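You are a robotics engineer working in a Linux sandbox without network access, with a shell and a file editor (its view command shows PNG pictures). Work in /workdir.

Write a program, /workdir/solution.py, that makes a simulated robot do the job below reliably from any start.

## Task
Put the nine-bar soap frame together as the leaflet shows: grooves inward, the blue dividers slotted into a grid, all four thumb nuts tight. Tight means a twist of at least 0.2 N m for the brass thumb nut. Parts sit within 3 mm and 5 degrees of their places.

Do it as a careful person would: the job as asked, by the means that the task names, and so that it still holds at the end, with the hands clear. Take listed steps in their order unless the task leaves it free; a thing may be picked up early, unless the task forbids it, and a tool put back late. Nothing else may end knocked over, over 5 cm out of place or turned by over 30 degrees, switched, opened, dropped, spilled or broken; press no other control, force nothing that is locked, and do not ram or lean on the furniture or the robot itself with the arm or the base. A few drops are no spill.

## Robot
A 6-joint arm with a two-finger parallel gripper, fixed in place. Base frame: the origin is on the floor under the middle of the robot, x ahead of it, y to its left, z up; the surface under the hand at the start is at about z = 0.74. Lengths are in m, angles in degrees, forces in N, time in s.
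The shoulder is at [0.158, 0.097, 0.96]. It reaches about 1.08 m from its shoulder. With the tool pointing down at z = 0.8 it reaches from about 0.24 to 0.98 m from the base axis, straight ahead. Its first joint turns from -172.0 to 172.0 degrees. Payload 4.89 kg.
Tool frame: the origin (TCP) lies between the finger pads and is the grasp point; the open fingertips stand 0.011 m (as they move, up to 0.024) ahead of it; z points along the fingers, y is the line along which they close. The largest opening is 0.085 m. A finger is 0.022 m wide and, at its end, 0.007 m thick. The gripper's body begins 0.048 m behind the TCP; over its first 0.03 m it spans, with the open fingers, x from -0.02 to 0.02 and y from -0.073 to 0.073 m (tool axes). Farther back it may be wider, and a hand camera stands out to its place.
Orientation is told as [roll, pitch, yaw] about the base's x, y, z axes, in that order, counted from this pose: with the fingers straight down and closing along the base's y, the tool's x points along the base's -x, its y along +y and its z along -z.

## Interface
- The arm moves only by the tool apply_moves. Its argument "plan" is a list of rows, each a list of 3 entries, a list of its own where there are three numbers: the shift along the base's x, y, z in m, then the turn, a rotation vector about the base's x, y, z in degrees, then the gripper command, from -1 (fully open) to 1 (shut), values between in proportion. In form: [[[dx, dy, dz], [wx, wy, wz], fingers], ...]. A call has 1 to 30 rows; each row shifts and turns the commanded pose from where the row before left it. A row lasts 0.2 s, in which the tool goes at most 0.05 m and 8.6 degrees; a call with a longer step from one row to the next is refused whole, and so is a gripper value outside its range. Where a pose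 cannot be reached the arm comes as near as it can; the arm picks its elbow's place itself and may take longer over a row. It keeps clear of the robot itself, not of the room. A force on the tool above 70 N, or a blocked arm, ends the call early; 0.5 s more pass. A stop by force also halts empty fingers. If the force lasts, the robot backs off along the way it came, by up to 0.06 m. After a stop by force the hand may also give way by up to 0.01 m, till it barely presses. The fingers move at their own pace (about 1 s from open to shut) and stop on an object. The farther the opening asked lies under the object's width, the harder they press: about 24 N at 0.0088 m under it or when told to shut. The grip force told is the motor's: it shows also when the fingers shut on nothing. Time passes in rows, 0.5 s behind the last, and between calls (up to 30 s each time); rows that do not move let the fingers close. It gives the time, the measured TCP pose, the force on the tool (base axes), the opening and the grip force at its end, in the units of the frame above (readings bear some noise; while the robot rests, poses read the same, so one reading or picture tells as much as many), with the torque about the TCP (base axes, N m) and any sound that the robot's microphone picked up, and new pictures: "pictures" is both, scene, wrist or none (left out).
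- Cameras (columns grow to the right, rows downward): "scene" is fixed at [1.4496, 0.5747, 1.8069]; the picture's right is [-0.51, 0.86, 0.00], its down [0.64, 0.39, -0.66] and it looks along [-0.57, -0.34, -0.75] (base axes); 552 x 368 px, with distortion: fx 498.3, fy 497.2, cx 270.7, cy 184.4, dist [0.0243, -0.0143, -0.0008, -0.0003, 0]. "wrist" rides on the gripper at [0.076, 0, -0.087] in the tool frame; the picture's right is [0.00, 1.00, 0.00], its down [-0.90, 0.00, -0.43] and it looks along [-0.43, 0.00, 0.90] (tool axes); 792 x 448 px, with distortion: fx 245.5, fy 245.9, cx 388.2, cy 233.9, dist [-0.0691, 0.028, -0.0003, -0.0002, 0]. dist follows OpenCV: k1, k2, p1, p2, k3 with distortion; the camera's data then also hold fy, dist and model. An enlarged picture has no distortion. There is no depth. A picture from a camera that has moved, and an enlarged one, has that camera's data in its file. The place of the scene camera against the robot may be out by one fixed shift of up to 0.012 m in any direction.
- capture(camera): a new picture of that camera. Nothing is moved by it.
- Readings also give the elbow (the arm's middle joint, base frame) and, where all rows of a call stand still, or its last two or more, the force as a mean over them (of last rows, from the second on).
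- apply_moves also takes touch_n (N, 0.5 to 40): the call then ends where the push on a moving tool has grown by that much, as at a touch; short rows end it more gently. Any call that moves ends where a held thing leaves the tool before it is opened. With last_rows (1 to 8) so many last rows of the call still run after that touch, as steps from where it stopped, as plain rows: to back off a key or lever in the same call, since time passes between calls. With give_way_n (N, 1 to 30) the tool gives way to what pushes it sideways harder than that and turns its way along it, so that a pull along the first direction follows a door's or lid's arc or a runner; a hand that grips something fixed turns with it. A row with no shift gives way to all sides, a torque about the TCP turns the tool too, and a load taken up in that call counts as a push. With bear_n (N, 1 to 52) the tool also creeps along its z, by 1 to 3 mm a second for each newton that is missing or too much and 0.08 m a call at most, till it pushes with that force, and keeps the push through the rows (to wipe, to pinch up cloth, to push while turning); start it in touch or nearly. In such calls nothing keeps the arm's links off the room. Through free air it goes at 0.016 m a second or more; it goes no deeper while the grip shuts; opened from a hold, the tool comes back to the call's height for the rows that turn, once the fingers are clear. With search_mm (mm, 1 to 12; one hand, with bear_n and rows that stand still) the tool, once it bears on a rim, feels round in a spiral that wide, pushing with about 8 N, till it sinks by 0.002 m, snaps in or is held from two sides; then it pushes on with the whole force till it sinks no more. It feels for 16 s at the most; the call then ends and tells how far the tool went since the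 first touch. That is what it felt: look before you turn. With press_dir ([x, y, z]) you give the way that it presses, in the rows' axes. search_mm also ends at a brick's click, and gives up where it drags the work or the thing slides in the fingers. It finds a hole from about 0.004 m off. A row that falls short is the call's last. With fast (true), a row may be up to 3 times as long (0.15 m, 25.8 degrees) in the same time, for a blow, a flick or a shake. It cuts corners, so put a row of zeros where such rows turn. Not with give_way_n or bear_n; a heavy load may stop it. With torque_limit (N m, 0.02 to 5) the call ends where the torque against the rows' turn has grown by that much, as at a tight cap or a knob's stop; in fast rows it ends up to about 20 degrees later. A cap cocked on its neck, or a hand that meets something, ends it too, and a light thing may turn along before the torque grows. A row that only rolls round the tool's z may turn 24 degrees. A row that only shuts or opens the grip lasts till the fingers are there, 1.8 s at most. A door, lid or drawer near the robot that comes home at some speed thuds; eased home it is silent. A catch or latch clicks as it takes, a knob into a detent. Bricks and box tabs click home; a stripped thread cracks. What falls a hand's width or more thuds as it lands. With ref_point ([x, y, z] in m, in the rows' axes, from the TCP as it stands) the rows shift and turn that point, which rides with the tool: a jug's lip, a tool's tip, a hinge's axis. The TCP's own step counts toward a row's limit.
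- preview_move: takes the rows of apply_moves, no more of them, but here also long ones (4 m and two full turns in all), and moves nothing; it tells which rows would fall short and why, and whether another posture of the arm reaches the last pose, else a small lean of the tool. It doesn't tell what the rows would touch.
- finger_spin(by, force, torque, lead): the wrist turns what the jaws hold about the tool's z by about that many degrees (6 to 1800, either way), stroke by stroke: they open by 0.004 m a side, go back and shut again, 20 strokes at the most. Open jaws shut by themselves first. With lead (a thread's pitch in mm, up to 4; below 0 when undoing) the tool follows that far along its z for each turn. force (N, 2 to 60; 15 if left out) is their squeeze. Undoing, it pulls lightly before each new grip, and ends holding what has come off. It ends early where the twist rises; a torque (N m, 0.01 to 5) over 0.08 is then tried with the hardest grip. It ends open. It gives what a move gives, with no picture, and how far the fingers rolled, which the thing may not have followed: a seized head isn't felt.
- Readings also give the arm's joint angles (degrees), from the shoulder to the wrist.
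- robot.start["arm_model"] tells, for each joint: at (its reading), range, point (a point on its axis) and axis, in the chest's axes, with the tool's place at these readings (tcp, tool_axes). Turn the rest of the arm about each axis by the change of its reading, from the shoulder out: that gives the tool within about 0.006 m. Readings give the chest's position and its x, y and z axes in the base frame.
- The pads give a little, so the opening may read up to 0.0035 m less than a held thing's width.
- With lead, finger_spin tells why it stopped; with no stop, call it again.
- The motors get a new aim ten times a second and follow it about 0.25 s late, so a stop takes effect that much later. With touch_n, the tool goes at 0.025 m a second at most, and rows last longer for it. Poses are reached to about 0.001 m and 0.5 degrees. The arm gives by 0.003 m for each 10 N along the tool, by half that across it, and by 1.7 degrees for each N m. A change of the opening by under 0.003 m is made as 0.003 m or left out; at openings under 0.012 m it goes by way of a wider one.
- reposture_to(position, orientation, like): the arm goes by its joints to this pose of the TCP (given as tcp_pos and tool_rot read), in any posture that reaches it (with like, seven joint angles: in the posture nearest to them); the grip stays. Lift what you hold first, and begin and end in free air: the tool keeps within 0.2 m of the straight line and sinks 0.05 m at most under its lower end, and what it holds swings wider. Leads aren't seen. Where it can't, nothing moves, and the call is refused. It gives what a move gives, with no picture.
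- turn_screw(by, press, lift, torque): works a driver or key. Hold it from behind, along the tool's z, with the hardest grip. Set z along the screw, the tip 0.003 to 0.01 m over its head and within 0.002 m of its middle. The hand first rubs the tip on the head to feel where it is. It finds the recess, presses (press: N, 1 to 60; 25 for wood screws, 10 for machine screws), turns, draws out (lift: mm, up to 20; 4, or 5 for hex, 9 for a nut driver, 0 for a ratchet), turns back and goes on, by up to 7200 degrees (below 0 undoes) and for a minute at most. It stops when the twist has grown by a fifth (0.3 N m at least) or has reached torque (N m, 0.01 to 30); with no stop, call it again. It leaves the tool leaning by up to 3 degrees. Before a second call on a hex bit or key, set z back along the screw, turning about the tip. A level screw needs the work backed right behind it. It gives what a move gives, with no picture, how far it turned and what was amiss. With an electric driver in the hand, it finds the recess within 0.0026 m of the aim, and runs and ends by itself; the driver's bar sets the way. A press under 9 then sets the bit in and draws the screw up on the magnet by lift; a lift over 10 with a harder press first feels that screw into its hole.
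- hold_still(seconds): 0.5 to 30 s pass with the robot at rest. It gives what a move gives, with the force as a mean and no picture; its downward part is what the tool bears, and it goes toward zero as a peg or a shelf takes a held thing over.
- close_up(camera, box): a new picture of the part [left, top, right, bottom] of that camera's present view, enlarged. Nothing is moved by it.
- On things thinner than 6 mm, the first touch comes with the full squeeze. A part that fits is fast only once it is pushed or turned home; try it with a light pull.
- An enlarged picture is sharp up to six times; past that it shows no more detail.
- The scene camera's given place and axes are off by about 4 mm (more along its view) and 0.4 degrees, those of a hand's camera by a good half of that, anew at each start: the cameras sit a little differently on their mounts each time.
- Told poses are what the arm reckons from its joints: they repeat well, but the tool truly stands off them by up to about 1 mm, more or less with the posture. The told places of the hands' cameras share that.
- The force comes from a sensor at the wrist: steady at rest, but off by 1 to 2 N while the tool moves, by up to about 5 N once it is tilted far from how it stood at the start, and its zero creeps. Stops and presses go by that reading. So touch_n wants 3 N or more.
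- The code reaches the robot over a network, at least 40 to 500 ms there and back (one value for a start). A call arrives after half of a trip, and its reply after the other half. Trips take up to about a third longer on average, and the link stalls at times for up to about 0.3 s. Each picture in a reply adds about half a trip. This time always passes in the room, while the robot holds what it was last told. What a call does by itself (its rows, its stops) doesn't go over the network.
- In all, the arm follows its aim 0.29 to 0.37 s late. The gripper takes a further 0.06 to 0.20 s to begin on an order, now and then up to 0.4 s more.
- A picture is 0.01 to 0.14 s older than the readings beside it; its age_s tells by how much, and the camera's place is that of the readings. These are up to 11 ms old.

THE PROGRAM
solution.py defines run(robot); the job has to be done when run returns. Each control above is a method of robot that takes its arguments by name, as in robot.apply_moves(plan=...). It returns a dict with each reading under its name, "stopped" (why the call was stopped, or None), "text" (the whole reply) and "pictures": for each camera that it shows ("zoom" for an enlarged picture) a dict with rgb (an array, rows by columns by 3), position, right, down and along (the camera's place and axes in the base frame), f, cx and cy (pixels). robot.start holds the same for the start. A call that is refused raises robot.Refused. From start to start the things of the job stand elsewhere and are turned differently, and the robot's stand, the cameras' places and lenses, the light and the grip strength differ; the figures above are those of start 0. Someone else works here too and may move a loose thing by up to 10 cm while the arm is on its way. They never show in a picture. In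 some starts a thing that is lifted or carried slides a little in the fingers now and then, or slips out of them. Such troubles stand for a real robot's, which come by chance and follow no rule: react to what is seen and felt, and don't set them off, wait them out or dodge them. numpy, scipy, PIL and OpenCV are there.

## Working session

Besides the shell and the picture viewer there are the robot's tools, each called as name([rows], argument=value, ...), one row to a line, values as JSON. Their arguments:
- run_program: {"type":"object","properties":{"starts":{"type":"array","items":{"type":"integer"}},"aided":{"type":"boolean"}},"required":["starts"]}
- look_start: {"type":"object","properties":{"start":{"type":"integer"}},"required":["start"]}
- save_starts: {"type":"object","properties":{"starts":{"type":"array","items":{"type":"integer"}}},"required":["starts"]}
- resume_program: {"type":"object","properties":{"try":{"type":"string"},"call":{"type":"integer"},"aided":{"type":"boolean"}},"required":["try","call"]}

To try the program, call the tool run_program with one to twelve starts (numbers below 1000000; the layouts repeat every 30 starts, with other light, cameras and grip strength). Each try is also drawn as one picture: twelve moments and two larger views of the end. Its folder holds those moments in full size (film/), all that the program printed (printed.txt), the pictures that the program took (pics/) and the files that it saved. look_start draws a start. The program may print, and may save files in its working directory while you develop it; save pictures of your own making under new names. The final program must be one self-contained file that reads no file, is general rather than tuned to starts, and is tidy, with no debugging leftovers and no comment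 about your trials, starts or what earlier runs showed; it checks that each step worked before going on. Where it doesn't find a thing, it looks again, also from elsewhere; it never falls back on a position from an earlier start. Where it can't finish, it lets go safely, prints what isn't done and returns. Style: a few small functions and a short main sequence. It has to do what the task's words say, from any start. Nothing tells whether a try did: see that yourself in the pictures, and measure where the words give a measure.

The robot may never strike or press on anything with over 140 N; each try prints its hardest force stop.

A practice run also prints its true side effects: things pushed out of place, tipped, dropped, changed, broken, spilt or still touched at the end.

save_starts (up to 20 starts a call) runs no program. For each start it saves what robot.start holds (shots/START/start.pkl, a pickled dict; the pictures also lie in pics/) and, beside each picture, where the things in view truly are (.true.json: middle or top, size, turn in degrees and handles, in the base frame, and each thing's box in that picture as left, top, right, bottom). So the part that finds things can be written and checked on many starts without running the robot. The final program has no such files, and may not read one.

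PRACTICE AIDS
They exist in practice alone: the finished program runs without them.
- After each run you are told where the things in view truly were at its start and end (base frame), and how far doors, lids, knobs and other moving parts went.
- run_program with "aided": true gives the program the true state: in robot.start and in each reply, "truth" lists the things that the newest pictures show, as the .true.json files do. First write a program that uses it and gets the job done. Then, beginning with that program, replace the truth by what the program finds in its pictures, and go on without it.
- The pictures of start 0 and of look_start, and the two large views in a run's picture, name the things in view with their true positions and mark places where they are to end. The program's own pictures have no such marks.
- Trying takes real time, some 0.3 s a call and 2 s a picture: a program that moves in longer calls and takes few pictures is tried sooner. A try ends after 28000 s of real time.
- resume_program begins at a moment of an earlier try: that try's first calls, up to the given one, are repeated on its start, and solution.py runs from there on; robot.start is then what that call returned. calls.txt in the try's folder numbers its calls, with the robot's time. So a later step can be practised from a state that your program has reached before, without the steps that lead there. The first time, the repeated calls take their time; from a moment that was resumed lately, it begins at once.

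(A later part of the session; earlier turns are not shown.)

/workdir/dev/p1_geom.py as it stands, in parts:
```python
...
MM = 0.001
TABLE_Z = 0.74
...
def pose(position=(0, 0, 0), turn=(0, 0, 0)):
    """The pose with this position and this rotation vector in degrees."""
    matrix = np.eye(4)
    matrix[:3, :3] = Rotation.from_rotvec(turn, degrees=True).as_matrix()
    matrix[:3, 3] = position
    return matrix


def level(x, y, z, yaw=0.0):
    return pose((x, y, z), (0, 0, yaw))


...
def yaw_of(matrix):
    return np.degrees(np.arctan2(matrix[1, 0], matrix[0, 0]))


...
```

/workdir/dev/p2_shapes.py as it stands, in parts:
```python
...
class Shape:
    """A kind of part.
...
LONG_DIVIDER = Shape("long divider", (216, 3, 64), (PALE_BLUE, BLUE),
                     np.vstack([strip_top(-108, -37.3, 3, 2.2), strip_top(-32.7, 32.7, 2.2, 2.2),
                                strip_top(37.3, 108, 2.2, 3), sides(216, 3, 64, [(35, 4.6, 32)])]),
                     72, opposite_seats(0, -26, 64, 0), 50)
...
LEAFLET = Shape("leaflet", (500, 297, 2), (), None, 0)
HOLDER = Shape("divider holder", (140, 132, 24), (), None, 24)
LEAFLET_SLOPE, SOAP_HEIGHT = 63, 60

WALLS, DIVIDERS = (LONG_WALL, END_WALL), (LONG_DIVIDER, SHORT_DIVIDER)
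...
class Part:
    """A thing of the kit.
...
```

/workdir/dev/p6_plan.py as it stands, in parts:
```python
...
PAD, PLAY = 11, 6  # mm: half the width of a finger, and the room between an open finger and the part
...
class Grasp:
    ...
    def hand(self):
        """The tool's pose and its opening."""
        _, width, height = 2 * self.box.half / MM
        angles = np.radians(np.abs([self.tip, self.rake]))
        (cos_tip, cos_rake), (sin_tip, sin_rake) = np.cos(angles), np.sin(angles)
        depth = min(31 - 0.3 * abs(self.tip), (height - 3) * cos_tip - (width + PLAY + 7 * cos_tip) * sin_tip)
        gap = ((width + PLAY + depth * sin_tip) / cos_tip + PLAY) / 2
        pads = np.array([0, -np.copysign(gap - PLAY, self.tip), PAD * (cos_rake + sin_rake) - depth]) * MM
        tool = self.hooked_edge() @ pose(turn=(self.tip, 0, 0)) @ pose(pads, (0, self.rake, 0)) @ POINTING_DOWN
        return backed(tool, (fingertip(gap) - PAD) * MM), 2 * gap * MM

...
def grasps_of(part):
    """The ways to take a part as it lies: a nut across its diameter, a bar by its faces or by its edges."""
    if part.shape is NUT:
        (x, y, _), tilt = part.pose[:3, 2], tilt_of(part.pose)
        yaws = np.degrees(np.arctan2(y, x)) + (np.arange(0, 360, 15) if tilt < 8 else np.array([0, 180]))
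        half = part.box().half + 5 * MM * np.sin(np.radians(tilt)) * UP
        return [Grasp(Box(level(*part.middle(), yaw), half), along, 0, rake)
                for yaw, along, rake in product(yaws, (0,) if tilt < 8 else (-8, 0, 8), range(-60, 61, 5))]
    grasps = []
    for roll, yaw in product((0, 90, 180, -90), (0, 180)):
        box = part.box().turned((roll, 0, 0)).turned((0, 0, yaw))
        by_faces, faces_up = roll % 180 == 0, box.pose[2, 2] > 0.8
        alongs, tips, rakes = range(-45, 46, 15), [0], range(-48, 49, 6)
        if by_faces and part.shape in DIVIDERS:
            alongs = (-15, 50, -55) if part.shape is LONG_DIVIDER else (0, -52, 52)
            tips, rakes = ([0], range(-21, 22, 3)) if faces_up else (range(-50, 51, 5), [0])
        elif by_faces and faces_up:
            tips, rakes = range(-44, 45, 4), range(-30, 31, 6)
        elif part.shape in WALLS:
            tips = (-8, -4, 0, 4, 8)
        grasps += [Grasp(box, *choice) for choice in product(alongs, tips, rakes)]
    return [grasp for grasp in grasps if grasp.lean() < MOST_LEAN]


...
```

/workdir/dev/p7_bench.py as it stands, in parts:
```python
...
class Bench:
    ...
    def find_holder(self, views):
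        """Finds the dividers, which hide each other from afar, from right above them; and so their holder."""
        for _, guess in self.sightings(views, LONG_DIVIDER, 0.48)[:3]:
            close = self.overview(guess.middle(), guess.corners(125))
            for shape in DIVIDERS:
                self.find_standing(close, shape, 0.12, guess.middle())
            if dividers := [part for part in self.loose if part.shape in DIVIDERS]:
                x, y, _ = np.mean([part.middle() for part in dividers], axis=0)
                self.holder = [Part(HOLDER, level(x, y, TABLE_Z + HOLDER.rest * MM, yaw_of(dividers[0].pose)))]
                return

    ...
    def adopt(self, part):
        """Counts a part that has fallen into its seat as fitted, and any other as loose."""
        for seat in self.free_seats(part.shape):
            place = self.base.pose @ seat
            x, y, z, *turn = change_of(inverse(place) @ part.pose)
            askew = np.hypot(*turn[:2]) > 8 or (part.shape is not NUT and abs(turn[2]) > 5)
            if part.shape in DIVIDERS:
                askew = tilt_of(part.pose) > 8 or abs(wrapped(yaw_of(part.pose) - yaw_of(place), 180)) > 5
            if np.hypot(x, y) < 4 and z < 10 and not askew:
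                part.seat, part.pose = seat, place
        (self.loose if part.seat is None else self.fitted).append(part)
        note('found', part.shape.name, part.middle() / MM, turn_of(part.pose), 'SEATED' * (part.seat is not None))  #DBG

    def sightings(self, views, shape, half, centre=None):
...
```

```bash
cd /workdir/dev; cat p4_arm.py p5_cam.py; cat x_inject.py x_log.py build.py
```

```text
# ---------------------------------------------------------------- the arm

POINTING_DOWN = pose(turn=(0, 180, 0))
UPPER_ARM, FOREARM, WRIST_ASIDE, WRIST_AHEAD, HAND_LENGTH = 0.425, 0.392, 0.134, 0.1, 0.242
LINK_RADIUS, ROLL_RANGE = 0.042, 169
NUT_Z, CLEAR_Z, LOW_LOOK_Z, OVER_LEAFLET_Z = 0.765, 0.845, 0.9, 1.08
FELL_SHORT = "it fell short"


def hand_down(position, yaw, lean=(0, 0, 0)):
    """The tool's pose with the fingers down, leant by a rotation vector and then turned by yaw."""
    return level(*position, yaw) @ pose(turn=lean) @ POINTING_DOWN


def yaw_and_lean(tool):
    lean = unit(np.cross(-UP, tool[:3, 2])) * tilt_of(tool)
    yaw = yaw_of(pose(turn=-lean) @ tool @ POINTING_DOWN)
    return yaw, carry(level(0, 0, 0, -yaw), lean)


@dataclass
class Posture:
    """How the arm stands for a pose of the tool."""
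    slack: float
    swing: float
    roll: float
    links: np.ndarray

    def is_possible(self):
        return 5 * MM < self.slack < 0.62 and abs(self.swing) < 165 and abs(self.roll) < ROLL_RANGE


class Arm:
    """Moves the robot and keeps its last readings."""

    def __init__(self, robot):
        self.robot, self.reply = robot, robot.start
        self.shoulder = np.add(robot.start["chest position"], robot.start["arm_model"]["point"][0])
        self.aim, self.opening = self.tool, 0.03

    @property
    def tool(self):
        turn = Rotation.from_euler("xyz", self.reply["tool_rot"], degrees=True).as_rotvec(degrees=True)
        return pose(self.reply["tcp_pos"], turn) @ POINTING_DOWN

    @property
    def width(self):
        return self.reply["grip_width"]

    def posture(self, tool):
        """The reach left over, the first and last joint's angles, and points along the forearm and wrist."""
        ahead, fingers = tool[:3, 2], tool[:3, 1]
        centre = place_of(tool) - HAND_LENGTH * ahead
        x, y, _ = centre - self.shoulder
        swing = np.arctan2(y, x) - np.arcsin(min(WRIST_ASIDE / np.hypot(x, y), 1))
        aside = np.array([-np.sin(swing), np.cos(swing), 0])
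        outward = unit(np.cross(ahead, aside))
        knee = centre - WRIST_AHEAD * outward
        hinge = knee - WRIST_ASIDE * aside
        span = np.linalg.norm(hinge - self.shoulder)
        line = (hinge - self.shoulder) / span
        foot = (span ** 2 + UPPER_ARM ** 2 - FOREARM ** 2) / (2 * span)
        elbow = self.shoulder + foot * line + np.sqrt(max(UPPER_ARM ** 2 - foot ** 2, 0)) * np.cross(line, aside)
        roll = np.arctan2(fingers @ outward, fingers @ np.cross(outward, ahead))
        links = through([elbow, hinge, knee - 0.15 * aside, knee, centre, centre + 0.14 * ahead], 0.02)
        return Posture(UPPER_ARM + FOREARM - span, np.degrees(swing), np.degrees(roll), links)

    def drawn_in(self, tool, slack=10 * MM):
        """The pose, drawn toward the shoulder till the arm has this much reach left over."""
        while self.posture(tool).slack < slack:
            tool = moved(tool, 2 * MM * unit((self.shoulder - place_of(tool)) * (1, 1, 0)))
        return tool

    def within_reach(self, tool):
        """The pose, drawn in and turned as far as the arm needs."""
        tool = self.drawn_in(tool)
        roll = self.posture(tool).roll
        return tool @ pose(turn=(0, 0, np.clip(roll, -ROLL_RANGE, ROLL_RANGE) - roll))

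    def path(self, start, goal, step=0.04):
        """Poses along a line, as straight as the arm reaches; the hand turns the way that its last joint allows."""
        ends = []
        for tool in (start, goal):
            (yaw, lean), posture = yaw_and_lean(tool), self.posture(tool)
            free_yaw = posture.swing - posture.roll
            ends.append(np.array([*place_of(tool), free_yaw + wrapped(yaw - free_yaw), *lean]))
        change = ends[1] - ends[0]
        count = max(np.linalg.norm(change[:3]) / step, (abs(change[3]) + np.linalg.norm(change[4:])) / 8)
        between = [hand_down(v[:3], v[3], v[4:]) for v in np.linspace(*ends, int(count) + 2)[1:-1]]
        return [*(self.drawn_in(tool, 2 * MM) for tool in between), goal]

    def follow(self, poses, openings=None, **options):
        """Goes through the poses, with these openings of the fingers. Returns why it stopped early, or None."""
        rows = []
        for goal, self.opening in zip(poses, openings or len(poses) * [self.opening]):
            shift, turn = place_of(goal) - place_of(self.aim), turn_of(goal @ inverse(self.aim))
            count = int(max(np.linalg.norm(shift) / 0.049, np.linalg.norm(turn) / 8.5)) + 1
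            shift, turn = np.round(shift / count, 4), np.round(turn / count, 2)
            rows += count * [[shift.tolist(), turn.tolist(), float(np.clip(1 - self.opening / 0.0425, -1, 1))]]
            self.aim = moved(self.aim, count * shift, count * turn)
        for first in range(0, len(rows), 30):
            self.reply = self.robot.apply_moves(plan=rows[first:first + 30], **options)
            if self.reply["stopped"]:
                self.aim = self.tool
                return self.reply["stopped"]
        return None

    def move(self, *goals, step=0.04, **options):
        """Goes from goal to goal. Returns why it did not get to the last, or None."""
        poses = [self.aim]
        for goal in goals:
            poses += self.path(poses[-1], goal, step)
        stopped = self.follow(poses[1:] + 2 * poses[-1:], **options)
        off = change_of(inverse(self.aim) @ self.tool)
        if np.linalg.norm(off[:3]) > 4 or np.linalg.norm(off[3:]) > 2:
            self.aim, stopped = self.tool, stopped or FELL_SHORT
            note('SHORT', off)  #DBG
        return stopped

    def settle(self, goal, tolerance=(0.2, 0.2, 1.0, 0.11, 0.11, 0.11)):
        """Brings the tool to the goal within the tolerance (mm and degrees, in its own axes).

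        The motors make no step under 1 mm or half a degree, and so each move ends a little off, by
        chance. An axis that is off is stepped away and back till it lands well; the others stay put.
        """
        self.move(goal)
        for attempt in range(24):
            off = change_of(inverse(goal) @ self.tool)
            wrong = np.abs(off) > np.multiply(tolerance, 1 + attempt / 24)
            if not wrong.any():
                break
            aim = self.aim @ nudge(-0.3 * off * wrong)
            away = aim @ nudge(np.multiply(wrong, (2, 2, -2, 1.1, 1.1, 1.1)) * (1 + attempt * 0.13 % 0.5))
            self.follow([moved(away, 4 * MM * wrong[4] * UP), aim, aim, aim])
        note('settle', attempt, off)  #DBG

    def set_opening(self, opening):
        self.opening = opening
        return self.follow([self.aim])

    def rise_to(self, height, step=0.04):
        """Goes up to this height: straight, as far as the arm reaches."""
        way = max(height - self.aim[2, 3], 0)
        rises = [*np.linspace(0, way, int(way / step) + 2)[1:], way, way]
        self.follow([self.within_reach(moved(self.aim, rise * UP)) for rise in rises])

    def press(self, force, **options):
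        """Pushes along the fingers with this force. Returns how far the tool sank."""
        start = self.tool[2, 3]
        first = self.tool  #DBG
        self.follow(20 * [self.aim], bear_n=force, **options)
        self.aim = self.tool
        note('press', change_of(inverse(first) @ self.tool), self.reply['ft_force'], self.reply['stopped'], self.reply['text'].split('chest axes')[-1][55:])  #DBG
        return start - self.tool[2, 3]

    def spin(self, degrees, torque):
        """Screws on what stands between the fingers. Returns the twist at which it stopped, in N m, or 0."""
        self.reply = self.robot.finger_spin(by=degrees, force=50, torque=torque, lead=PITCH)
        self.aim, self.opening = self.tool, self.width
        note('spin', self.reply['fingers rolled'], self.reply['strokes'], self.reply['stopped'], self.reply['tcp_pos'], self.reply['tool_rot'], self.width)  #DBG
        why = self.reply["stopped"] or ""
        slipped_at = re.search(r"([\d.]+) N m", why)
        return torque if "torque asked" in why else float(slipped_at[1]) if slipped_at else 0.0


# ---------------------------------------------------------------- the hand's camera

class Eye:
    """The camera on the hand, with the correction of its mount."""

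    def __init__(self, arm):
        self.arm, self.mount = arm, np.eye(4)
        self.picture = arm.robot.start["pictures"]["wrist"]
        self.seat = inverse(arm.tool) @ View(self.picture).told

    def tool_in(self, view):
        return view.told @ inverse(self.seat)

    def look(self, points=None):
        """An enlarged picture of these points, or of all that lies ahead of the fingers."""
        height, width = self.picture["rgb"].shape[:2]
        box = np.array([0, 0, width, 0.8 * height])
        if points is not None:
            plain = View(self.picture, self.mount)
            plain.told = self.arm.tool @ self.seat
            pixels = plain.pixels(points)
            low, high = np.clip([pixels.min(axis=0) - 12, pixels.max(axis=0) + 12], box[:2], box[2:])
            size = np.maximum(high - low, (width / 6, height / 6))
            corner = np.clip((low + high - size) / 2, 0, (width, height) - size)
            box = np.concatenate([corner, corner + size])
        reply = self.arm.robot.close_up(camera="wrist", box=[int(v) for v in box])
        view = View(reply["pictures"]["zoom"], self.mount)
        # The camera's told place is not quite in step with the tool's; what counts is the tool's.
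        view.told = moved(view.told, place_of(self.arm.tool) - place_of(self.tool_in(view)))
        view.blockers = hand_blocks(self.tool_in(view), self.arm.width)
        return view


def hand_blocks(tool, opening):
    """Blocks that cover the gripper."""
    gap, tip = opening / MM / 2, 25
    blocks = [block(tool, (-24, 24), (-75, 75), (-75, -45))]
    for side in (-1, 1):
        blocks += [block(tool, (-13, 13), (side * (gap - 1), side * (gap + 11)), (-20, tip)),
                   block(tool, (-21, 21), (side * min(gap - 1, 12), side * (gap + 42)), (-45, -14))]
    return blocks


import traceback as _tb
def _inject(bench, rng, pending, lo=0.2):
    """pending: list of shapes for which the next carry is cut by a drop."""
    arm, travel = bench.arm, bench.travel
    def wrapped_travel(goal):
        names = [f.name for f in _tb.extract_stack()]
        part = bench.held
        if part and part.shape in pending and ('hover' in names or 'carry_round' in names and rng.random() < .3):
            pending.remove(part.shape); follow = arm.follow
            def cut(poses, **o):
                n = int(rng.integers(int(lo * (len(poses) - 2)), len(poses) - 1)); poses = (poses + 3 * poses[-1:])[:n + 3]
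                follow(poses, n * [0] + 3 * [part.width + 3 * MM]); follow(3 * poses[-1:], 3 * [0])
                note('INJECTED', part.shape.name, place_of(arm.tool), 'in base', carry(inverse(bench.base.pose), place_of(arm.tool)) / MM); return 'injected'
            arm.follow = cut
            try: travel(goal)
            finally: del arm.follow
        travel(goal)
    bench.travel = wrapped_travel
def _force_drag(bench, shapes):
    global plan
    real = plan; home = [place_of(p.pose) for p in bench.loose]
    def biased(bench, part):
        stray = part in bench.loose and (min(np.linalg.norm(place_of(part.pose) - h) for h in home) > .01 or not is_level(part.pose))
        if stray and part.shape in shapes:
            shapes.remove(part.shape); note('FORCED drag'); drag_clear(bench, part); raise Trouble('forced drag')
        price, grasp = real(bench, part)
        return price - 800 * stray, grasp
    plan = biased
def _nut_role(bench, rng):
    install(bench, LONG_WALL); wall = bench.fitted[0]; free = bench.free_seats
    mine = [s for s in NUT.seats if s[1, 3] * wall.seat[1, 3] > 0]; allowed = {NUT: mine[:1]}
    bench.free_seats = lambda shape: [s for s in free(shape) if any(s is m for m in allowed.get(shape, ()))]
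    bench.missing = lambda shape: len(free(shape)) - len(bench.waiting(shape)) - (bench.held is not None and bench.held.shape is shape)
    pending, drags = [NUT], [NUT] * int(rng.random() < .5) + [LONG_WALL] * int(rng.random() < .6)
    _inject(bench, rng, pending, .4); _force_drag(bench, drags)
    def step(shape):
        try: complete(bench, shape); note('DONE', shape.name); print('DONE', shape.name)
        except Trouble as t: note('GAVE UP', t); print('GAVE UP', t); withdraw(bench); bench.held = None; return False
        return True
    if not step(NUT): allowed[NUT] = []; bench.loose = [p for p in bench.loose]
    allowed[NUT] = allowed[NUT] + mine[1:]
    seat_pose = bench.seat_pose; a = rng.random() * 6.28; off = [rng.choice([1.5, 2.5, 3.0]) * MM * np.array([np.cos(a), np.sin(a), 0])]
    note('OFFSET', off[0] / MM)
    bench.seat_pose = lambda shape, seat: moved(seat_pose(shape, seat), off[0]) if shape is NUT and 'hover' in [f.name for f in _tb.extract_stack()] else seat_pose(shape, seat)
    low = lower_nut
    def once(*a):
        try: return low(*a)
        finally: off[0] = 0 * off[0]
    globals()['lower_nut'] = once
    if not step(NUT): allowed[NUT] = []
    allowed[LONG_WALL] = LONG_WALL.seats; pending.append(LONG_WALL); _inject(bench, rng, pending, 0)
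    step(LONG_WALL)
def _div_role(bench, rng):
    pending = []; _inject(bench, rng, pending, 0.1)
    for shape in KIT[:4]:
        if shape in DIVIDERS: pending.append(shape)
        try: complete(bench, shape); note('DONE', shape.name); print('DONE', shape.name)
        except Trouble as t: note('GAVE UP', t); print('GAVE UP', t); return
def _one_wall(bench):
    for _ in range(4):
        try: install(bench, LONG_WALL); break
        except Trouble as t: note('TROUBLE', t); start_afresh(bench)
    wall = bench.fitted[0]; free = bench.free_seats
    mine = [s for s in NUT.seats if s[1, 3] * wall.seat[1, 3] > 0]; allowed = {NUT: mine[:1]}
    bench.free_seats = lambda shape: [s for s in free(shape) if any(s is m for m in allowed.get(shape, ()))]
    bench.missing = lambda shape: len(free(shape)) - len(bench.waiting(shape)) - (bench.held is not None and bench.held.shape is shape)
    return mine, allowed
def _side_role(bench, rng):
    global stances
    mine, allowed = _one_wall(bench); _force_drag(bench, []); real = stances
    for k in (1, 2):
        allowed[NUT] = mine[:k]
        try:
            stances = lambda shape: [(0, p) for price, p in real(shape) if price == 100]
            try: pick(bench, NUT); set_down(bench)
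            finally: stances = real
            note('ON SIDE')
        except Trouble as t: note('TROUBLE', t); start_afresh(bench)
        try: complete(bench, NUT); note('DONE'); print('DONE')
        except Trouble as t: note('GAVE UP', t); print('GAVE UP', t); return
def _torque_role(bench, rng):
    mine, allowed = _one_wall(bench); arm = bench.arm; spin = arm.spin
    def truth():
        r = arm.robot.close_up(camera='wrist', box=[300, 150, 480, 300]); th = r['truth']; th = th if isinstance(th, list) else th['things']
        return [t['yaw'] for t in th if 'nut' in t['name'] and t['centre'][2] > .8]
    def gentle(degrees, torque):
        note('YAW', truth())
        if torque == TIGHT:
            arm.set_opening(0); arm.follow(3 * [arm.aim]); note('ZERO', arm.reply['wrist_torque'], arm.reply['gripper_force'])
            for k in range(16):
                arm.follow([arm.aim @ pose(turn=(0, 0, 2))] * 3); note('STEP', k, arm.reply['tool_rot'][2], arm.reply['wrist_torque'][2], truth())
            arm.set_opening(.04); arm.follow(3 * [arm.aim]); note('OPEN', arm.reply['wrist_torque'], truth())
            return torque
        return torque if spin(degrees, 0.07) else 0
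    arm.spin = gentle
    install(bench, NUT)
def run(robot):
    rng = np.random.default_rng(int(abs(robot.start['tcp_pos'][0]) * 1e4) + SEED)
    bench = Bench(_Logged(robot)); bench.survey()
    ROLES[min(ROLES, key=lambda k: np.linalg.norm(np.subtract(k, robot.start['tcp_pos'])))](bench, rng)
    withdraw(bench)
SEED = 2
ROLES = {(0.4578, -0.2142, 1.0078): _div_role, (0.3322, -0.3855, 1.0167): _div_role, (0.3744, 0.3829, 0.9937): _div_role, (0.4571, -0.0833, 1.0022): _div_role, (0.5512, 0.1006, 1.0791): _div_role, (0.5317, 0.1759, 1.0386): _div_role, (0.4654, -0.0952, 1.0657): _div_role, (0.4704, -0.3277, 1.0839): _div_role, (0.4329, -0.2693, 1.0633): _side_role, (0.4881, 0.2454, 1.0107): _side_role, (0.3818, 0.3551, 1.0392): _side_role, (0.5314, 0.178, 1.0101): _torque_role}
import time as _time
np.set_printoptions(precision=2, suppress=True, linewidth=200, legacy='1.25')
_log = open('log.txt', 'w'); _calls = open('replies.txt', 'w'); _n = [0]
def note(*a): print('[%d]' % _n[0], *a, file=_log, flush=True)
def show(T): return '%s yaw %.2f' % (np.round(place_of(T) * 1000, 1), yaw_of(T))
class _Logged:
    def __init__(self, robot):
        self._r = robot; self.start = robot.start; self.Refused = robot.Refused; self._last = robot.start; self._known = []; self._truth(robot.start, True)
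    def _truth(self, r, quiet=False):
        th = r.get('truth')
        if not th: return
        th = th if isinstance(th, list) else th['things']; l = self._last
        R = Rotation.from_euler('xyz', l['tool_rot'], degrees=True).as_matrix() @ np.diag([-1, 1, -1])
        for t in th:
            c = np.array(t['centre']); rel = (c - l['tcp_pos']) @ R * 1000
            if l['gripper_force'] > 5 and l['grip_width'] > .001 and np.linalg.norm(rel) < 70 and abs(rel[1]) < 4 and 'base' not in t['name']:
                note('  TRUE held', t['name'], 'top', np.round(rel - (0, 0, t['size'][2] * 500), 0), 'tilt', t['tilt'], 'tool', l['tool_rot'], 'z', t['foot_top_z'])
            elif not any(k[0] == t['name'] and np.linalg.norm(k[1] - c) < .003 for k in self._known):
                self._known.append((t['name'], c))
                if not quiet: note('  TRUE new', t['name'], t['centre'], t['yaw'], 'tilt', t['tilt'], t['foot_top_z'])
    def __getattr__(self, name):
        def call(**k):
            r = getattr(self._r, name)(**k); _n[0] += 1
            print('[%d]' % _n[0], name, {a: b for a, b in k.items() if a != 'plan'}, len(k.get('plan', ())), 'cpu %.0f' % _time.process_time(), r['text'].replace('\n', ' | '), file=_calls, flush=True)
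            if 'tcp_pos' in r: self._last = r
            if r.get('stopped') and 'as much as was asked' not in r['stopped'] and name != 'finger_spin': note('STOP', r['stopped'][:160], r.get('tcp_pos'), r.get('grip_width'))
            if 'sound' in r['text'].lower() or 'thud' in r['text']: note('SOUND', [x for x in r['text'].split('\n') if 'sound' in x.lower() or 'thud' in x])
            self._truth(r)
            return r
        return call
_run = run
def run(robot): _run(_Logged(robot))
import glob,sys,os
d=os.path.dirname(os.path.abspath(__file__))
src=''.join(open(f).read() for f in sorted(glob.glob(d+'/p[0-9]*.py'))).rstrip('\n')+'\n'
if len(sys.argv)==1: src=''.join(l for l in src.splitlines(True) if '#DBG' not in l)
for extra in sys.argv[1:]: src+='\n\n'+open(os.path.join(d,extra)).read()
compile(src,'solution.py','exec')
open(d+'/../solution.py','w').write(src); print(len(src.splitlines()),'lines')
```

```bash
cd /workdir/dev; cat fake.py fake3.py t16.py lib.py; cp -r /workdir/dev /tmp/dev_bak_ctx10
```

```text
import sys; sys.path.insert(0,'..')
import lib; from lib import *; from truthlib import *
from multiprocessing import Pool
NAMES={'long wall':LONG_WALL,'end wall':END_WALL,'long divider strip':LONG_DIVIDER,'short divider strip':SHORT_DIVIDER,'brass thumb nut':NUT,'frame base':BASE}
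LEAF={1:(.759,-.294,173),4:(.789,-.287,173),6:(.788,-.346,-179),7:(.829,-.302,-176),9:(.884,-.478,180)}
class Fake:
    class Refused(Exception): pass
    def __init__(s,k):
        s.start=start(k); s.r=dict(s.start); s.T=Arm(s).tool; s.t=0; s.worst={}; s.bench=None; s.calls=0; s.nutz=[]
    def reply(s,stopped=None,**k):
        s.calls+=1
        return dict(tcp_pos=place_of(s.T).copy(),tool_rot=Rotation.from_matrix((s.T@POINTING_DOWN)[:3,:3]).as_euler('xyz',degrees=True),grip_width=s.w,stopped=stopped,gripper_force=0,ft_force=0,wrist_torque=0,**k)
    def rec(s,key,v,tag):
        if v<s.worst.get(key,(9,))[0]: s.worst[key]=(v,tag)
    def apply_moves(s,plan,**o):
        assert 1<=len(plan)<=30
        b=s.bench; fn=[f.name for f in __import__('traceback').extract_stack()]; tag=[f for f in fn if f in('approach','pick','take','hover','set_down','inspect','screw_down','survey','press_home','level_in_hand','lower_wall','lower_divider','lower_nut','let_go','withdraw','start_afresh','complete','drag_clear','install')][-1]
        for sh,tu,g in plan:
            assert np.linalg.norm(sh)<=.05 and np.linalg.norm(tu)<=8.6,(sh,tu)
            s.T=moved(s.T,sh,tu); s.t+=.2
            s.w=.0425*(1-g)
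            if g==1 and (b.held or tag=='take'): s.w=b.held.width if b.held else s.part.width
            p=b.arm.posture(s.T); s.rec('slack',p.slack,tag); s.rec('roll',(172-abs(p.roll))/1000,tag)
            pts=carry(s.T,hand_points(s.w))
            if s.leaf:
                s.rec('leaf',s.leaf.distance(pts).min(),tag); s.rec('leaflink',s.leaf.distance(p.links).min()-LINK_RADIUS,tag)
            if b.held:
                h=Part(b.held.shape,s.T@b.held.grip); hp=h.corners(0,(0,-h.shape.size[2])); hp=np.vstack([through([hp[i],hp[j]],.01) for i,j in((1,5),(3,7),(1,3),(5,7))])
                if s.leaf: s.rec('leafheld',s.leaf.distance(hp).min(),tag+' '+h.shape.name)
                for o_ in b.loose: s.rec('held-loose',o_.box().distance(hp).min(),tag+' '+h.shape.name)
                if b.held.shape is NUT and 'carry_round' in fn: s.nutz.append(hp[:,2].min())
                if 'travel' in fn:
                    for o_ in b.fitted: s.rec('held-fitted',o_.box().distance(hp).min(),tag+' '+h.shape.name)
            if 'travel' in fn:
                for o_ in b.loose+b.fitted+b.holder: s.rec('hand',o_.box().distance(pts).min(),tag+' '+o_.shape.name+str(np.round(carry(inverse(b.base.pose),place_of(s.T))/MM)))
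        s.t+=.9
        return s.reply()
    def finger_spin(s,**k): s.w=.039; s.w=.039; return s.reply('rose to the torque asked',**{'fingers rolled':0,'strokes':0})
    def capture(s,camera): return s.start
    def close_up(s,camera,box):
        assert box[2]>box[0] and box[3]>box[1] and min(box)>=0 and box[2]<=792 and box[3]<=448,box
        c=s.T@s.bench.eye.seat; s.t+=.3
        return {'pictures':{'zoom':dict(rgb=np.zeros((8,8,3)),position=c[:3,3],right=c[:3,0],down=c[:3,1],along=c[:3,2],f=300,cx=4,cy=4)}}
def job(k):
    th=things(k); R=Fake(k); out=[]
    def parts(shape): return [Part(shape,level(*t['centre'][:2],TABLE_Z+shape.rest*MM,t['yaw'])) for t in th if NAMES.get(t['name']) is shape]
    L=[(*t['centre'][:2],t['yaw']) for t in th if t['name']=='leaflet'] or ([LEAF[k]] if k in LEAF else [])
    face=pose(turn=(LEAFLET_SLOPE,0,0))@pose((0,LEAFLET.size[1]*MM/2,0))
    leaf=[Part(LEAFLET,level(x,y,TABLE_Z,yaw)@pose((0,-.0965,0))@face) for x,y,yaw in L]; R.leaf=leaf[0].box() if leaf else None
    lib.fit=lib.match_of=lambda *a,**k:np.ones(2); lib.mottle=lambda *a:0; lib.find_leaflet=lambda *a:leaf; lib.soap_points=lambda *a:np.zeros((0,3))
    lib.search=lambda views,shape,*a,**k:[(1,p) for p in parts(shape)]
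    def note(*a):
        if a[0]=='approach' and (n.append(0) or len(n)%2): out.append('%s%s'%(a[1][0]+a[1].split()[1][0],'' if not any(a[2]) or 'div' in a[1] and not a[2][2] and a[2][0] in (0,-15) else str(a[2]).replace(' ','')+a[3].replace('room ','r').replace(' cost ','c')))
        if a[0] in('dragged','  high'): out.append(str(a[:2]))
    n=[]
    lib.note=note; lib.print=lambda *a:None if 'together' in a[0] else out.append(' '.join(map(str,a))[:80])
    B=lib.Bench; pk=lib.take
    def bench(r): R.bench=B(r); R.w=.03; return R.bench
    def pick(b,part,g): R.part=part; pk(b,part,g)
    lib.Bench=bench; lib.take=pick
    try: lib.run(R)
    finally: lib.Bench=B; lib.take=pk
    out.append('nutz mean %.0f max %.0f'%((np.mean(R.nutz)-.74)/MM,(max(R.nutz)-.74)/MM))
    return '%d t=%.0f n=%d %s\n      %s'%(k,R.t,R.calls,' '.join(out)[:330],' '.join('%s %.0f(%s)'%(a,v/MM,t) for a,(v,t) in R.worst.items() if v<{'slack':.003,'roll':.002}.get(a,.008)))
if __name__=='__main__':
    for o in Pool(2).imap(job,[int(a) for a in sys.argv[1:]] or range(30)): print(o.rstrip(),flush=True)
# dry run of the recoveries from the injected drops of run 024
import sys,time; from fake import *; from drops import drop,keys,pickle
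FOUND=pickle.load(open('found024.pkl','rb'))
def case(key):
    if FOUND[key] is None: return key+' not found'
    d=drop(key); k=int(key.split(':')[0]); shape=d['shape']; R=Fake(k); out=[]; t0=time.process_time()
    lib.fit=lib.match_of=lambda *a,**k:np.ones(2)
    b=R.bench=Bench(R); R.w=.03; b.base=d['frame'][0]; b.fitted=d['frame'][1:]; b.leaflet=d['leaflet']; b.loose=d['loose']; b.holder=d['holder']; b.soap=d['soap']
    R.leaf=b.leaflet[0].box() if b.leaflet else None
    b.places=[np.array(t['centre']) for t in things(k) if 'wall' in t['name'] or 'nut' in t['name']]
    for s in KIT[:KIT.index(shape)]:
        for seat in b.free_seats(s):
            b.fitted.append(Part(s,b.base.pose@seat,seat=seat))
        b.loose=[p for p in b.loose if p.shape is not s]
    b.loose=[p for p in b.loose if p.shape is not shape or shape in DIVIDERS]
    p=Part(shape,FOUND[key]); cnt=[]
    def note(*a):
        if a[0]=='approach' and (cnt.append(0) or len(cnt)%2): out.append(str(a[2]).replace(' ','')+a[3].replace('room ','r').replace(' cost ','c')+a[-1].replace(' ',''))
        if a[0]=='set down': out.append('>%d'%a[2])
        if a[0]=='levelled': out.append('L')
    lib.note=note; pk=lib.take; b.adopt(p)
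    desc='%s %s at%s up%s r%.2f'%(key,shape.name,np.round(carry(inverse(b.base.pose),p.middle())/MM).astype(int),np.round(p.pose[2,:3],1),np.linalg.norm((p.middle()-b.arm.shoulder)[:2]))
    if p.seat is not None: return 'seat '+desc
    def take(b,part,g): R.part=part; pk(b,part,g)
    lib.take=take
    b.find_lost=lambda place:b.loose.append(R.part)
    dc=lib.drag_clear
    def drag(b,part):
        tool,way=best_drag(b.arm,part,b.obstacles(but=part)); out.append('DRAG%s'%(way is not None and (np.round(way[:2]/MM).astype(int).tolist(),round(lean_of(tool))),))
        dc(b,part)
        if way is not None: part.pose=moved(part.pose,way); b.loose.append(part)
    lib.drag_clear=drag
    def install(b,shape):
        for i in range(4):
            try: return lib.install(b,shape)
            except Trouble as t:
                if 'could not be grasped' not in str(t) or i==3: raise
    R.T=b.arm.aim=hand_down((*place_of(b.base.pose)[:2],1.08),b.arm.posture(hand_down(place_of(b.base.pose),0)).swing); b.arm.reply=R.reply()
    try:
        while p.seat is None and b.free_seats(shape): install(b,shape)
        res='ok  '
    except Trouble as t: res='FAIL'; out.append(str(t)[:24])
    finally: lib.take=pk; lib.drag_clear=dc
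    return '%s %s: %s | %s %.0fs'%(res,desc,' '.join(o for o in out if not re.match(r'\((0|-15),0,0\)r\d+c\dw',o))[:200],' '.join('%s %.0f(%s)'%(a,v/MM,t) for a,(v,t) in R.worst.items() if v<{'slack':.002,'roll':.002}.get(a,.004)),time.process_time()-t0)
if __name__=='__main__':
    for o in Pool(2).imap(case,sys.argv[1:] or keys()): print(o,flush=True)
# dropped dividers of run 027: every stray search up to the first drag
from lib import *
import sys,time,lib,pickle; sys.path.insert(0,'..'); from truthlib import things
from drops import label,fitin
from multiprocessing import Pool
SH={'long':LONG_DIVIDER,'short':SHORT_DIVIDER}
def nums(s): return [float(x) for x in re.findall(r'-?\d+\.?\d*',s)]
def cases(k):
    run=f'027_start{k}'; L=open(f'../runs/{run}/log.txt').read().split('\n'); out=[]
    hold=[Part(SH[t['name'].split()[0]],level(*t['centre'][:2],.812,t['yaw'])) for t in things(k) if 'strip' in t['name']]
    x=nums([l for l in L if 'calibrated' in l][-1].split('calibrated')[1]); base=level(*np.array(x[1:4])*MM,x[4])
    x=nums([l for l in L if '] leaflet' in l][0].split('leaflet')[1]); leaf=Part(LEAFLET,level(*np.array(x[1:4])*MM,x[4])@pose((0,-.0965,0))@pose(turn=(LEAFLET_SLOPE,0,0))@pose((0,LEAFLET.size[1]*MM/2,0)))
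    fitted=[Part(s,base@seat) for s in WALLS for seat in s.seats]; last=(np.array([.58,-.007,.78]),0); armed=0; appr=None
    for l in L:
        if not l.startswith('['): continue
        n=int(l[1:l.index(']')])
        if 'approach' in l and 'divider' in l: appr=np.array(nums(l.split(' [')[1])[:3])*MM
        if ' closed ' in l and appr is not None: hold=[p for p in hold if np.linalg.norm(place_of(p.pose)-appr)>.006]
        m=re.search(r'TRUE new (long|short) divider strip (\[.*?\]) (\S+) tilt (\d+)',l)
        if m:
            c=np.array(eval(m[2]))
            if abs(c[2]-.788)<.001 and m[4]=='0': fitted.append(Part(SH[m[1]],level(*c[:2],.82,yaw_of(base)+90*(m[1]=='short'))))
            elif not (m[4]=='0' and abs(c[2]-.78)<.001) or True: last=(c,int(m[4]))
        if 'INJECTED' in l: armed=2
        m=re.search(r'stray (long|short) divider',l)
        if m and armed:
            armed-=1; out.append((run,n,m[1],last,list(fitted)+list(hold)+[leaf]))
    return out
def job(c):
    run,n,sh,last,known=cs[c]; shape=SH[sh]; views=trueviews(run,[n-4,n-2,n]); out=[]; t=time.process_time()
    lib.note=lambda *a: out.append(' '.join(map(str,a)).split('(')[0].split('[')[0])
    if len(views)<3: return f'{run}:{n} views',None
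    p=stray_part(views,shape,place_of(views[1].tool),.4,known)
    v=views[1]; cl,_,un=tints_in(v,shape,known); im=v.image.astype(np.uint8).copy(); im[cl&un]=(0,0,255); im[cl&~un]=(0,255,255)
    if p:
        for q in v.pixels(p.corners(0,(0,-64))): cv2.circle(im,tuple(np.int32(q)),4,(255,0,0),-1)
    return '%s:%d %s %.0fs true %s -> %s %s'%(run[9:],n,sh,time.process_time()-t,last,p and (np.round((p.middle()-last[0])/MM),round(np.degrees(np.arccos(p.pose[2,2])))),'| '.join(out)),label(fitin(im,400,260),f'{run[9:]}:{n}')
if __name__=='__main__':
    cs=[c for k in (0,5,6,12,13,14,19,21) for c in cases(k)]; ims=[]
    for o,im in Pool(2).imap(job,[int(a) for a in sys.argv[1:]] or range(len(cs))):
        print(o,flush=True)
        if im is not None: ims.append(im)
    savem(ims,cols=5)
import glob,os
_d=os.path.dirname(os.path.abspath(__file__))
exec(''.join(open(f).read() for f in sorted(glob.glob(_d+'/p[0-9]*.py'))))
from pic import load,save,rect,ax
def overlay(view,parts,others=(),sc=2,reach=0.7*MM):
    im=cv2.resize(view.image.astype(np.uint8),None,fx=sc,fy=sc,interpolation=cv2.INTER_CUBIC)
    for p in parts:
        oth=[*others,*(o.box() for o in parts if o is not p)]
        _,px,_=seen_edges(view,p,oth)
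        if len(px)==0: continue
        m,w,*_=edge_equations(view,p,oth,reach)
        for q,ww in zip(px,w):
            cv2.circle(im,tuple(np.round(((q+.5)*sc-.5)*16).astype(int)),20,(0,255,0) if ww>.2 else (255,0,0),-1,cv2.LINE_AA,4)
    return im
def show(T): return '%s yaw %.2f rp %s'%(np.round(place_of(T)*1000,2),yaw_of(T),np.round(turn_of(level(0,0,0,-yaw_of(T))@T)[:2],2))
def rectv(v,T,axes,xr,yr,ppm,grid=5):
    xs=np.arange(xr[0],xr[1],1/ppm); ys=np.arange(yr[0],yr[1],1/ppm)
    P=carry(T,xs[None,:,None]*np.array(axes[0])/1000+ys[:,None,None]*np.array(axes[1])/1000)
    uv=v.pixels(P).astype(np.float32)
    im=cv2.remap(v.image.astype(np.uint8),uv[...,0],uv[...,1],cv2.INTER_CUBIC)
    for x in range(int(np.ceil(xr[0]/grid))*grid,int(xr[1]),grid):
        u=int(round((x-xr[0])*ppm)); cv2.line(im,(u,0),(u,8),(255,0,0),1); cv2.putText(im,str(x),(u-8,20),0,.35,(255,0,0),1)
    for y in range(int(np.ceil(yr[0]/grid))*grid,int(yr[1]),grid):
        u=int(round((y-yr[0])*ppm)); cv2.line(im,(0,u),(8,u),(255,0,0),1); cv2.putText(im,str(y),(10,u+4),0,.35,(255,0,0),1)
    return im
np.set_printoptions(precision=2,suppress=True,linewidth=200)
def note(*a): print(*a)
SEAT=np.eye(4); SEAT[:3,:3]=Rotation.from_matrix(np.array([[0,1,0],[-.9,0,-.43],[-.43,0,.9]]).T).as_matrix(); SEAT[:3,3]=(.076,0,-.087)
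def runviews(run,nums,opening=.03):
    fs=sorted(glob.glob(_d+f'/../runs/{run}/pics/*zoom.png'))
    vs=[View(load(fs[k])) for k in nums]
    for v in vs: v.blockers=hand_blocks(v.told@inverse(SEAT),opening)
    return vs
def savem(ims,path='/workdir/pics/m.png',cols=2):
    h=max(i.shape[0] for i in ims); w=max(i.shape[1] for i in ims); rows=-(-len(ims)//cols)
    out=np.zeros((rows*h,cols*w,3),np.uint8)
    for k,i in enumerate(ims): out[k//cols*h:k//cols*h+i.shape[0],k%cols*w:k%cols*w+i.shape[1]]=i
    cv2.imwrite(path,out[...,::-1])
def trueviews(run,calls):
    """Views exactly as the program had them at these close_up calls of a logged run."""
    import json
    d=_d+f'/../runs/{run}/'; lines=[l for l in open(d+'replies.txt') if l.startswith('[')]
    log=open(d+'log.txt').read(); mount=nudge(np.array([float(x) for x in re.search(r'calibrated.*\[(.*?)\]\n',log)[1].split()]))
    def pic(f): j=json.load(open(f[:-3]+'json')); j['rgb']=cv2.imread(f)[...,::-1]; return j
    import sys; sys.path.insert(0,_d+'/..'); from truthlib import start
    st=start(int(run.split('start')[1]))
    class R: pass
    r=R(); r.start=st; arm=Arm(r); eye=Eye(arm); fs=sorted(glob.glob(d+'pics/*zoom.png')); k=0; out=[]
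    for l in lines:
        n=int(l[1:l.index(']')]); m=re.search(r'tcp_pos: (\[.*?\]).*?tool_rot: (\[.*?\]).*?grip_width: ([\d.-]+)',l)
        if m: arm.reply=dict(tcp_pos=eval(m[1]),tool_rot=eval(m[2]),grip_width=float(m[3]))
        if ' close_up ' in l[:20]:
            if n in calls:
                v=View(pic(fs[k]),mount); v.told=moved(v.told,place_of(arm.tool)-place_of(eye.tool_in(v))); v.blockers=hand_blocks(eye.tool_in(v),arm.width); v.tool=arm.tool; out.append(v)
            k+=1
    return out
```

```bash
cd /workdir/dev; cat x_flat.py; for d in ../runs/028_*; do echo $d; grep -v -E 'settle|frame \[|check |\] grip|search|^\[[0-9]+\]     |soap' $d/log.txt | grep -i -E 'rake|flat|trial|TRY' | head -30 | cut -c1-220; done
```

```text
def _truths(arm):
    r = arm.robot.close_up(camera='wrist', box=[0, 0, 792, 448]); th = r['truth']
    return th if isinstance(th, list) else th['things']
def _flat(arm, name):
    return [t for t in _truths(arm) if name in t['name'] and t['tilt'] > 45]
def run(robot):
    bench = Bench(_Logged(robot)); arm = bench.arm; bench.survey()
    obstacles = bench.obstacles()
    spots = [p for p in grid_about(place_of(bench.base.pose), .36, .02, TABLE_Z).reshape(-1, 3) if .42 < np.linalg.norm(p[:2]) < .75]
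    spots = [p for p in spots if np.linalg.norm(p - place_of(bench.base.pose)) < .36]
    # work on the base's top: flat, free, and sure to be there
    spot = place_of(bench.base.pose); floor = spot[2]; yaw = arm.posture(hand_down(spot, 0)).swing; yaw += wrapped(yaw_of(bench.base.pose) - yaw, 180)
    for opening in (.085, .076, .069, .064, .04, 0):
        arm.opening = opening; bench.travel(hand_down(spot + .04 * UP, yaw)); descend(arm, .04, 1 * MM, 3); arm.follow(4 * [arm.aim])
        note('TOUCH', opening, arm.width, 'tcp over floor %.1f model %.1f' % ((arm.tool[2, 3] - floor) / MM, fingertip(opening / MM / 2)), arm.reply['ft_force'])
        arm.move(moved(arm.aim, .02 * UP))
    pick(bench, SHORT_DIVIDER); part = bench.held
    place = level(*spot, yaw) @ pose(turn=(40, 0, 0)) @ pose((0, 0, .064))
    bench.travel(moved(place, .02 * UP) @ inverse(part.grip)); descend(arm, .03, 1 * MM, 3)
    arm.set_opening(.03); arm.move(backed(arm.aim, .06), step=.01); bench.held = None
    def trial(label, opening, touch, shut, rake=0, along=0, rise=0, options={}):
        arm.opening = opening; arm.move(hand_down(spot + .12 * UP, yaw))
        t = _flat(arm, 'short div')[0]; c = np.array(t['centre']); y = yaw + wrapped(t['yaw'] - yaw, 180)
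        c = c + carry(level(0, 0, 0, y), (along * MM, 0, 0))
        tool = level(*c[:2], floor, y) @ pose((0, 0, 11 * MM * abs(np.sin(np.radians(rake)))), (0, rake, 0)) @ POINTING_DOWN
        tool = backed(tool, fingertip(opening / MM / 2) * MM)
        arm.settle(moved(tool, .008 * UP), (1, .5, 1, .2, .3, .3))
        if touch: descend(arm, .014, .5 * MM, touch)
        else: arm.move(moved(tool, 3 * MM * UP), step=.002)
        if rise: arm.move(moved(arm.aim, rise * MM * UP))
        f0 = arm.reply['ft_force']; z0 = (arm.tool[2, 3] - tool[2, 3]) / MM
        arm.opening = shut; arm.follow([arm.aim] * (8 if options else 1), **options)
        note('TRIAL', label, 'z0 %.1f' % z0, f0, 'closed', arm.width, arm.reply['gripper_force'], arm.reply['ft_force'], 'z %.1f' % ((arm.tool[2, 3] - tool[2, 3]) / MM), arm.reply['stopped'])
        if arm.width > .06:
            arm.move(moved(arm.aim, .012 * UP), step=.004)
            for k in range(6):
                tt = _flat(arm, 'short div')
                note('   held', k, arm.width, arm.reply['gripper_force'], round(arm.tool[2, 3], 4), tt and tt[0]['foot_top_z'], tt and tt[0]['tilt'], arm.reply['time_s'])
                if arm.width < .06 or tt and tt[0]['foot_top_z'][0] < floor + .002: break
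                arm.follow(10 * [arm.aim])
            arm.move(moved(arm.aim, -.008 * UP), step=.004)
        arm.set_opening(.08); arm.move(moved(arm.aim, .03 * UP))
    for k in range(2):
        trial('plain76', .076, 0, 0)
        trial('touch69', .069, 3, 0)
        trial('touch69-62', .069, 3, .061)
        trial('touch76', .076, 3, 0)
        trial('hard69', .069, 10, 0)
        trial('rake69', .069, 3, 0, rake=20)
    arm.rise_to(1.0)
../runs/028_start21
[62] TRIAL plain76 z0 3.1 [-0.2, -0.2, 0.7] closed 0.0023 5.2 [-0.9, 1.6, 20.6] z 12.4 None
[69] TRIAL touch69 z0 -0.3 [0.2, -0.8, 1.1] closed 0.0232 7.5 [-3.3, 3.8, 21.6] z 10.2 None
[76] TRIAL touch69-62 z0 -0.4 [0.4, -0.4, 0.8] closed 0.0592 6.8 [-0.9, 1.5, 11.7] z 4.5 None
[83] TRIAL touch76 z0 0.0 [0.3, -0.1, 1.0] closed 0.0187 8.4 [-3.3, 3.9, 27.0] z 12.9 None
[90] TRIAL hard69 z0 -0.6 [-0.1, -0.6, 0.2] closed 0.0 18.7 [-2.0, 2.2, 22.6] z 9.9 None
[97] TRIAL rake69 z0 -0.4 [0.2, -0.2, 0.6] closed 0.0641 27.9 [0.5, 0.5, 4.9] z 1.4 None
[119] TRIAL plain76 z0 3.3 [-0.2, 0.0, 0.8] closed 0.0 5.8 [-2.6, 1.6, 19.3] z 12.2 None
[127] TRIAL touch69 z0 -0.1 [0.0, -0.2, 0.9] closed 0.0284 1.9 [-0.4, -1.3, 6.7] z 9.4 stopped in row 1: the held thing left the tool; the commanded pose is now the measured one
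[138] TRIAL touch69-62 z0 -0.5 [0.0, -0.1, 1.1] closed 0.0612 0.2 [0.3, -1.2, 2.3] z 4.5 stopped in row 1: the held thing left the tool; the commanded pose is now the measured one
[149] TRIAL touch76 z0 0.1 [0.0, -0.4, 0.9] closed 0.0445 23.6 [2.9, -4.4, 20.8] z 10.9 None
[156] TRIAL hard69 z0 -0.4 [0.1, -1.5, 1.6] closed 0.0 18.9 [0.2, -0.8, 3.2] z 10.2 stopped in row 1: the held thing left the tool; the commanded pose is now the measured one
[163] TRIAL rake69 z0 -0.2 [0.3, -0.2, 0.3] closed 0.0641 28.6 [-0.6, -0.4, 3.7] z 1.6 None
../runs/028_start6
[64] TRIAL plain76 z0 3.3 [-0.2, -0.6, -0.1] closed 0.0307 3.3 [-0.8, 0.0, 6.0] z 12.4 stopped in row 1: the held thing left the tool; the commanded pose is now the measured one
[76] TRIAL touch69 z0 0.0 [0.2, 0.4, 0.7] closed 0.0 34.9 [-0.9, 0.4, 19.7] z 10.2 None
[83] TRIAL touch69-62 z0 0.0 [0.5, 0.3, 0.2] closed 0.0611 0.4 [0.2, 0.1, 1.9] z 4.4 stopped in row 1: the held thing left the tool; the commanded pose is now the measured one
[93] TRIAL touch76 z0 0.2 [-0.1, 0.4, 0.4] closed 0.0 34.3 [-0.9, 3.8, 24.1] z 12.4 None
[101] TRIAL hard69 z0 0.9 [-0.7, 0.2, 4.1] closed 0.0 7.6 [0.0, 2.3, 20.0] z 10.3 None
[110] TRIAL rake69 z0 -0.1 [-0.4, 0.8, 0.4] closed 0.064 41.9 [-1.0, 0.8, 4.3] z 1.6 None
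[132] TRIAL plain76 z0 2.7 [0.1, 0.2, -0.6] closed 0.0 5.5 [-0.2, 2.0, 17.2] z 12.4 None
[139] TRIAL touch69 z0 0.1 [0.1, 0.3, -0.3] closed 0.0 12.9 [-0.3, 1.5, 20.2] z 10.2 None
[146] TRIAL touch69-62 z0 0.2 [0.4, 0.4, 0.6] closed 0.0592 4.3 [-1.9, 0.2, 9.0] z 5.1 None
[154] TRIAL touch76 z0 0.2 [0.2, -0.6, 0.3] closed 0.0 34.7 [-1.0, -1.8, 24.0] z 12.4 None
[161] TRIAL hard69 z0 0.0 [0.4, 0.4, 1.0] closed 0.0 35.0 [-0.7, 2.6, 21.7] z 10.1 None
[169] TRIAL rake69 z0 -0.1 [-0.3, 0.5, 0.0] closed 0.064 43.1 [-0.9, -0.7, 4.0] z 2.0 None
```

```bash
cd /workdir/dev; python3 - <<'E'
import re
def sub(f,a,b):
    s=open(f).read(); assert s.count(a)==1,(f,a,s.count(a)); open(f,'w').write(s.replace(a,b))
sub('p6_plan.py','''        depth = min(31 - 0.3 * abs(self.tip), (height - 3) * cos_tip - (width + PLAY + 7 * cos_tip) * sin_tip)
''','''        depth = min(31 - 0.3 * abs(self.tip), max(height - 3, 2) * cos_tip - (width + PLAY + 7 * cos_tip) * sin_tip)
''')
sub('p6_plan.py','''    """The ways to take a part as it lies: a nut across its diameter, a bar by its faces or by its edges."""
''','''    """The ways to take a part as it lies: a nut across its diameter, a bar by its faces or by its edges.

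    Only the corners of the pads get a hold on the thin edges of a divider.
    """
''')
sub('p6_plan.py','''        if by_faces and part.shape in DIVIDERS:
            alongs = (-15, 50, -55) if part.shape is LONG_DIVIDER else (0, -52, 52)
            tips, rakes = ([0], range(-21, 22, 3)) if faces_up else (range(-50, 51, 5), [0])
''','''        if part.shape in DIVIDERS:
            alongs = (-15, 50, -55) if part.shape is LONG_DIVIDER else (0, -52, 52)
            if by_faces:
                tips, rakes = ([0], range(-21, 22, 3)) if faces_up else (range(-50, 51, 5), [0])
            else:
                rakes = [rake for rake in rakes if abs(rake) >= 18]
''')
sub('p2_shapes.py','''HOLDER = Shape("divider holder", (140, 132, 24), (), None, 24)
''','''HOLDER_FLOOR = Shape("holder's floor", (140, 132, 8), (), None, 8)
HOLDER_RAIL = Shape("holder's rail", (16, 132, 24), (), None, 24)
''')
sub('p7_bench.py','''                self.holder = [Part(HOLDER, level(x, y, TABLE_Z + HOLDER.rest * MM, yaw_of(dividers[0].pose)))]
''','''                centre = level(x, y, TABLE_Z, yaw_of(dividers[0].pose))
                self.holder = [Part(shape, centre @ pose((aside * MM, 0, shape.rest * MM)))
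                               for shape, aside in ((HOLDER_FLOOR, 0), (HOLDER_RAIL, -56), (HOLDER_RAIL, 56))]
''')
E
grep -n HOLDER *.py | grep -v '^p[27]'; cat drops.py; export OMP_NUM_THREADS=1 OPENBLAS_NUM_THREADS=1; time python3 t16.py
```

```text
drops.py:3:SH={s.name:s for s in (*KIT,BASE,LEAFLET,HOLDER)}
fake2.py:11:    b.places=[place_of(p.pose) for p in b.loose if p.shape not in DIVIDERS]; b.holder=[Part(HOLDER,level(*np.mean([p.middle() for p in b.loose if p.shape in DIVIDERS],axis=0)[:2],.764,yaw_of(b.waiting(LONG_DIVIDER)[0].pose)))]
from lib import *
import pickle
SH={s.name:s for s in (*KIT,BASE,LEAFLET,HOLDER)}
def unpack(d):
    v=View.__new__(View); v.image=d['image'].astype(np.float32); v.told=d['told']; v.mount=d['mount']; v.focal=d['focal']; v.centre=d['centre']; v.lens=np.zeros(5); v.blockers=[Box(*b) for b in d['blockers']]; return v
def mk(ps): return [Part(SH[n],p,seat=None if s is None else SH[n].seats[s]) for n,p,s in ps]
def drop(key,run='024'):
    s,k=key.split(':'); d=pickle.load(open(f'/workdir/runs/{run}_start{s}/drop{k}.pkl','rb'))
    for n in ('wide','near','close'): d[n]=[unpack(x) for x in d[n]]
    for n in ('frame','loose','leaflet','holder'): d[n]=mk(d[n])
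    d['shape']=SH[d['shape']]; d['key']=key; return d
def keys(run='024'): return sorted((re.sub(r'.*start(\d+)/drop(\d+).pkl',r'\1:\2',f) for f in glob.glob(f'/workdir/runs/{run}_start*/drop*.pkl')),key=lambda k:[int(x) for x in k.split(':')])
def label(im,t):
    im=np.ascontiguousarray(im.astype(np.uint8)); cv2.putText(im,t,(3,16),0,.55,(255,0,0),2); return im
def fitin(im,w,h):
    s=min(w/im.shape[1],h/im.shape[0]); return cv2.resize(im,None,fx=s,fy=s,interpolation=cv2.INTER_AREA)
if __name__=='__main__':
    ims={True:[],False:[]}
    for k in keys():
        d=drop(k); v=(d['close'] or d['wide'])[len(d['close'] or d['wide'])//2]
        ims[d['shape'] is NUT].append(label(fitin(v.image,330,250) if d['shape'] is not NUT else fitin(v.image,260,160),k))
    savem(ims[False],'/workdir/pics/m1.png',5); savem(ims[True],'/workdir/pics/m2.png',6)Traceback (most recent call last):
  File "/workdir/dev/t16.py", line 4, in <module>
    from drops import label,fitin
  File "/workdir/dev/drops.py", line 3, in <module>
    SH={s.name:s for s in (*KIT,BASE,LEAFLET,HOLDER)}
                                             ^^^^^^
NameError: name 'HOLDER' is not defined

real	0m0.826s
user	0m0.524s
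sys	0m0.122s
```

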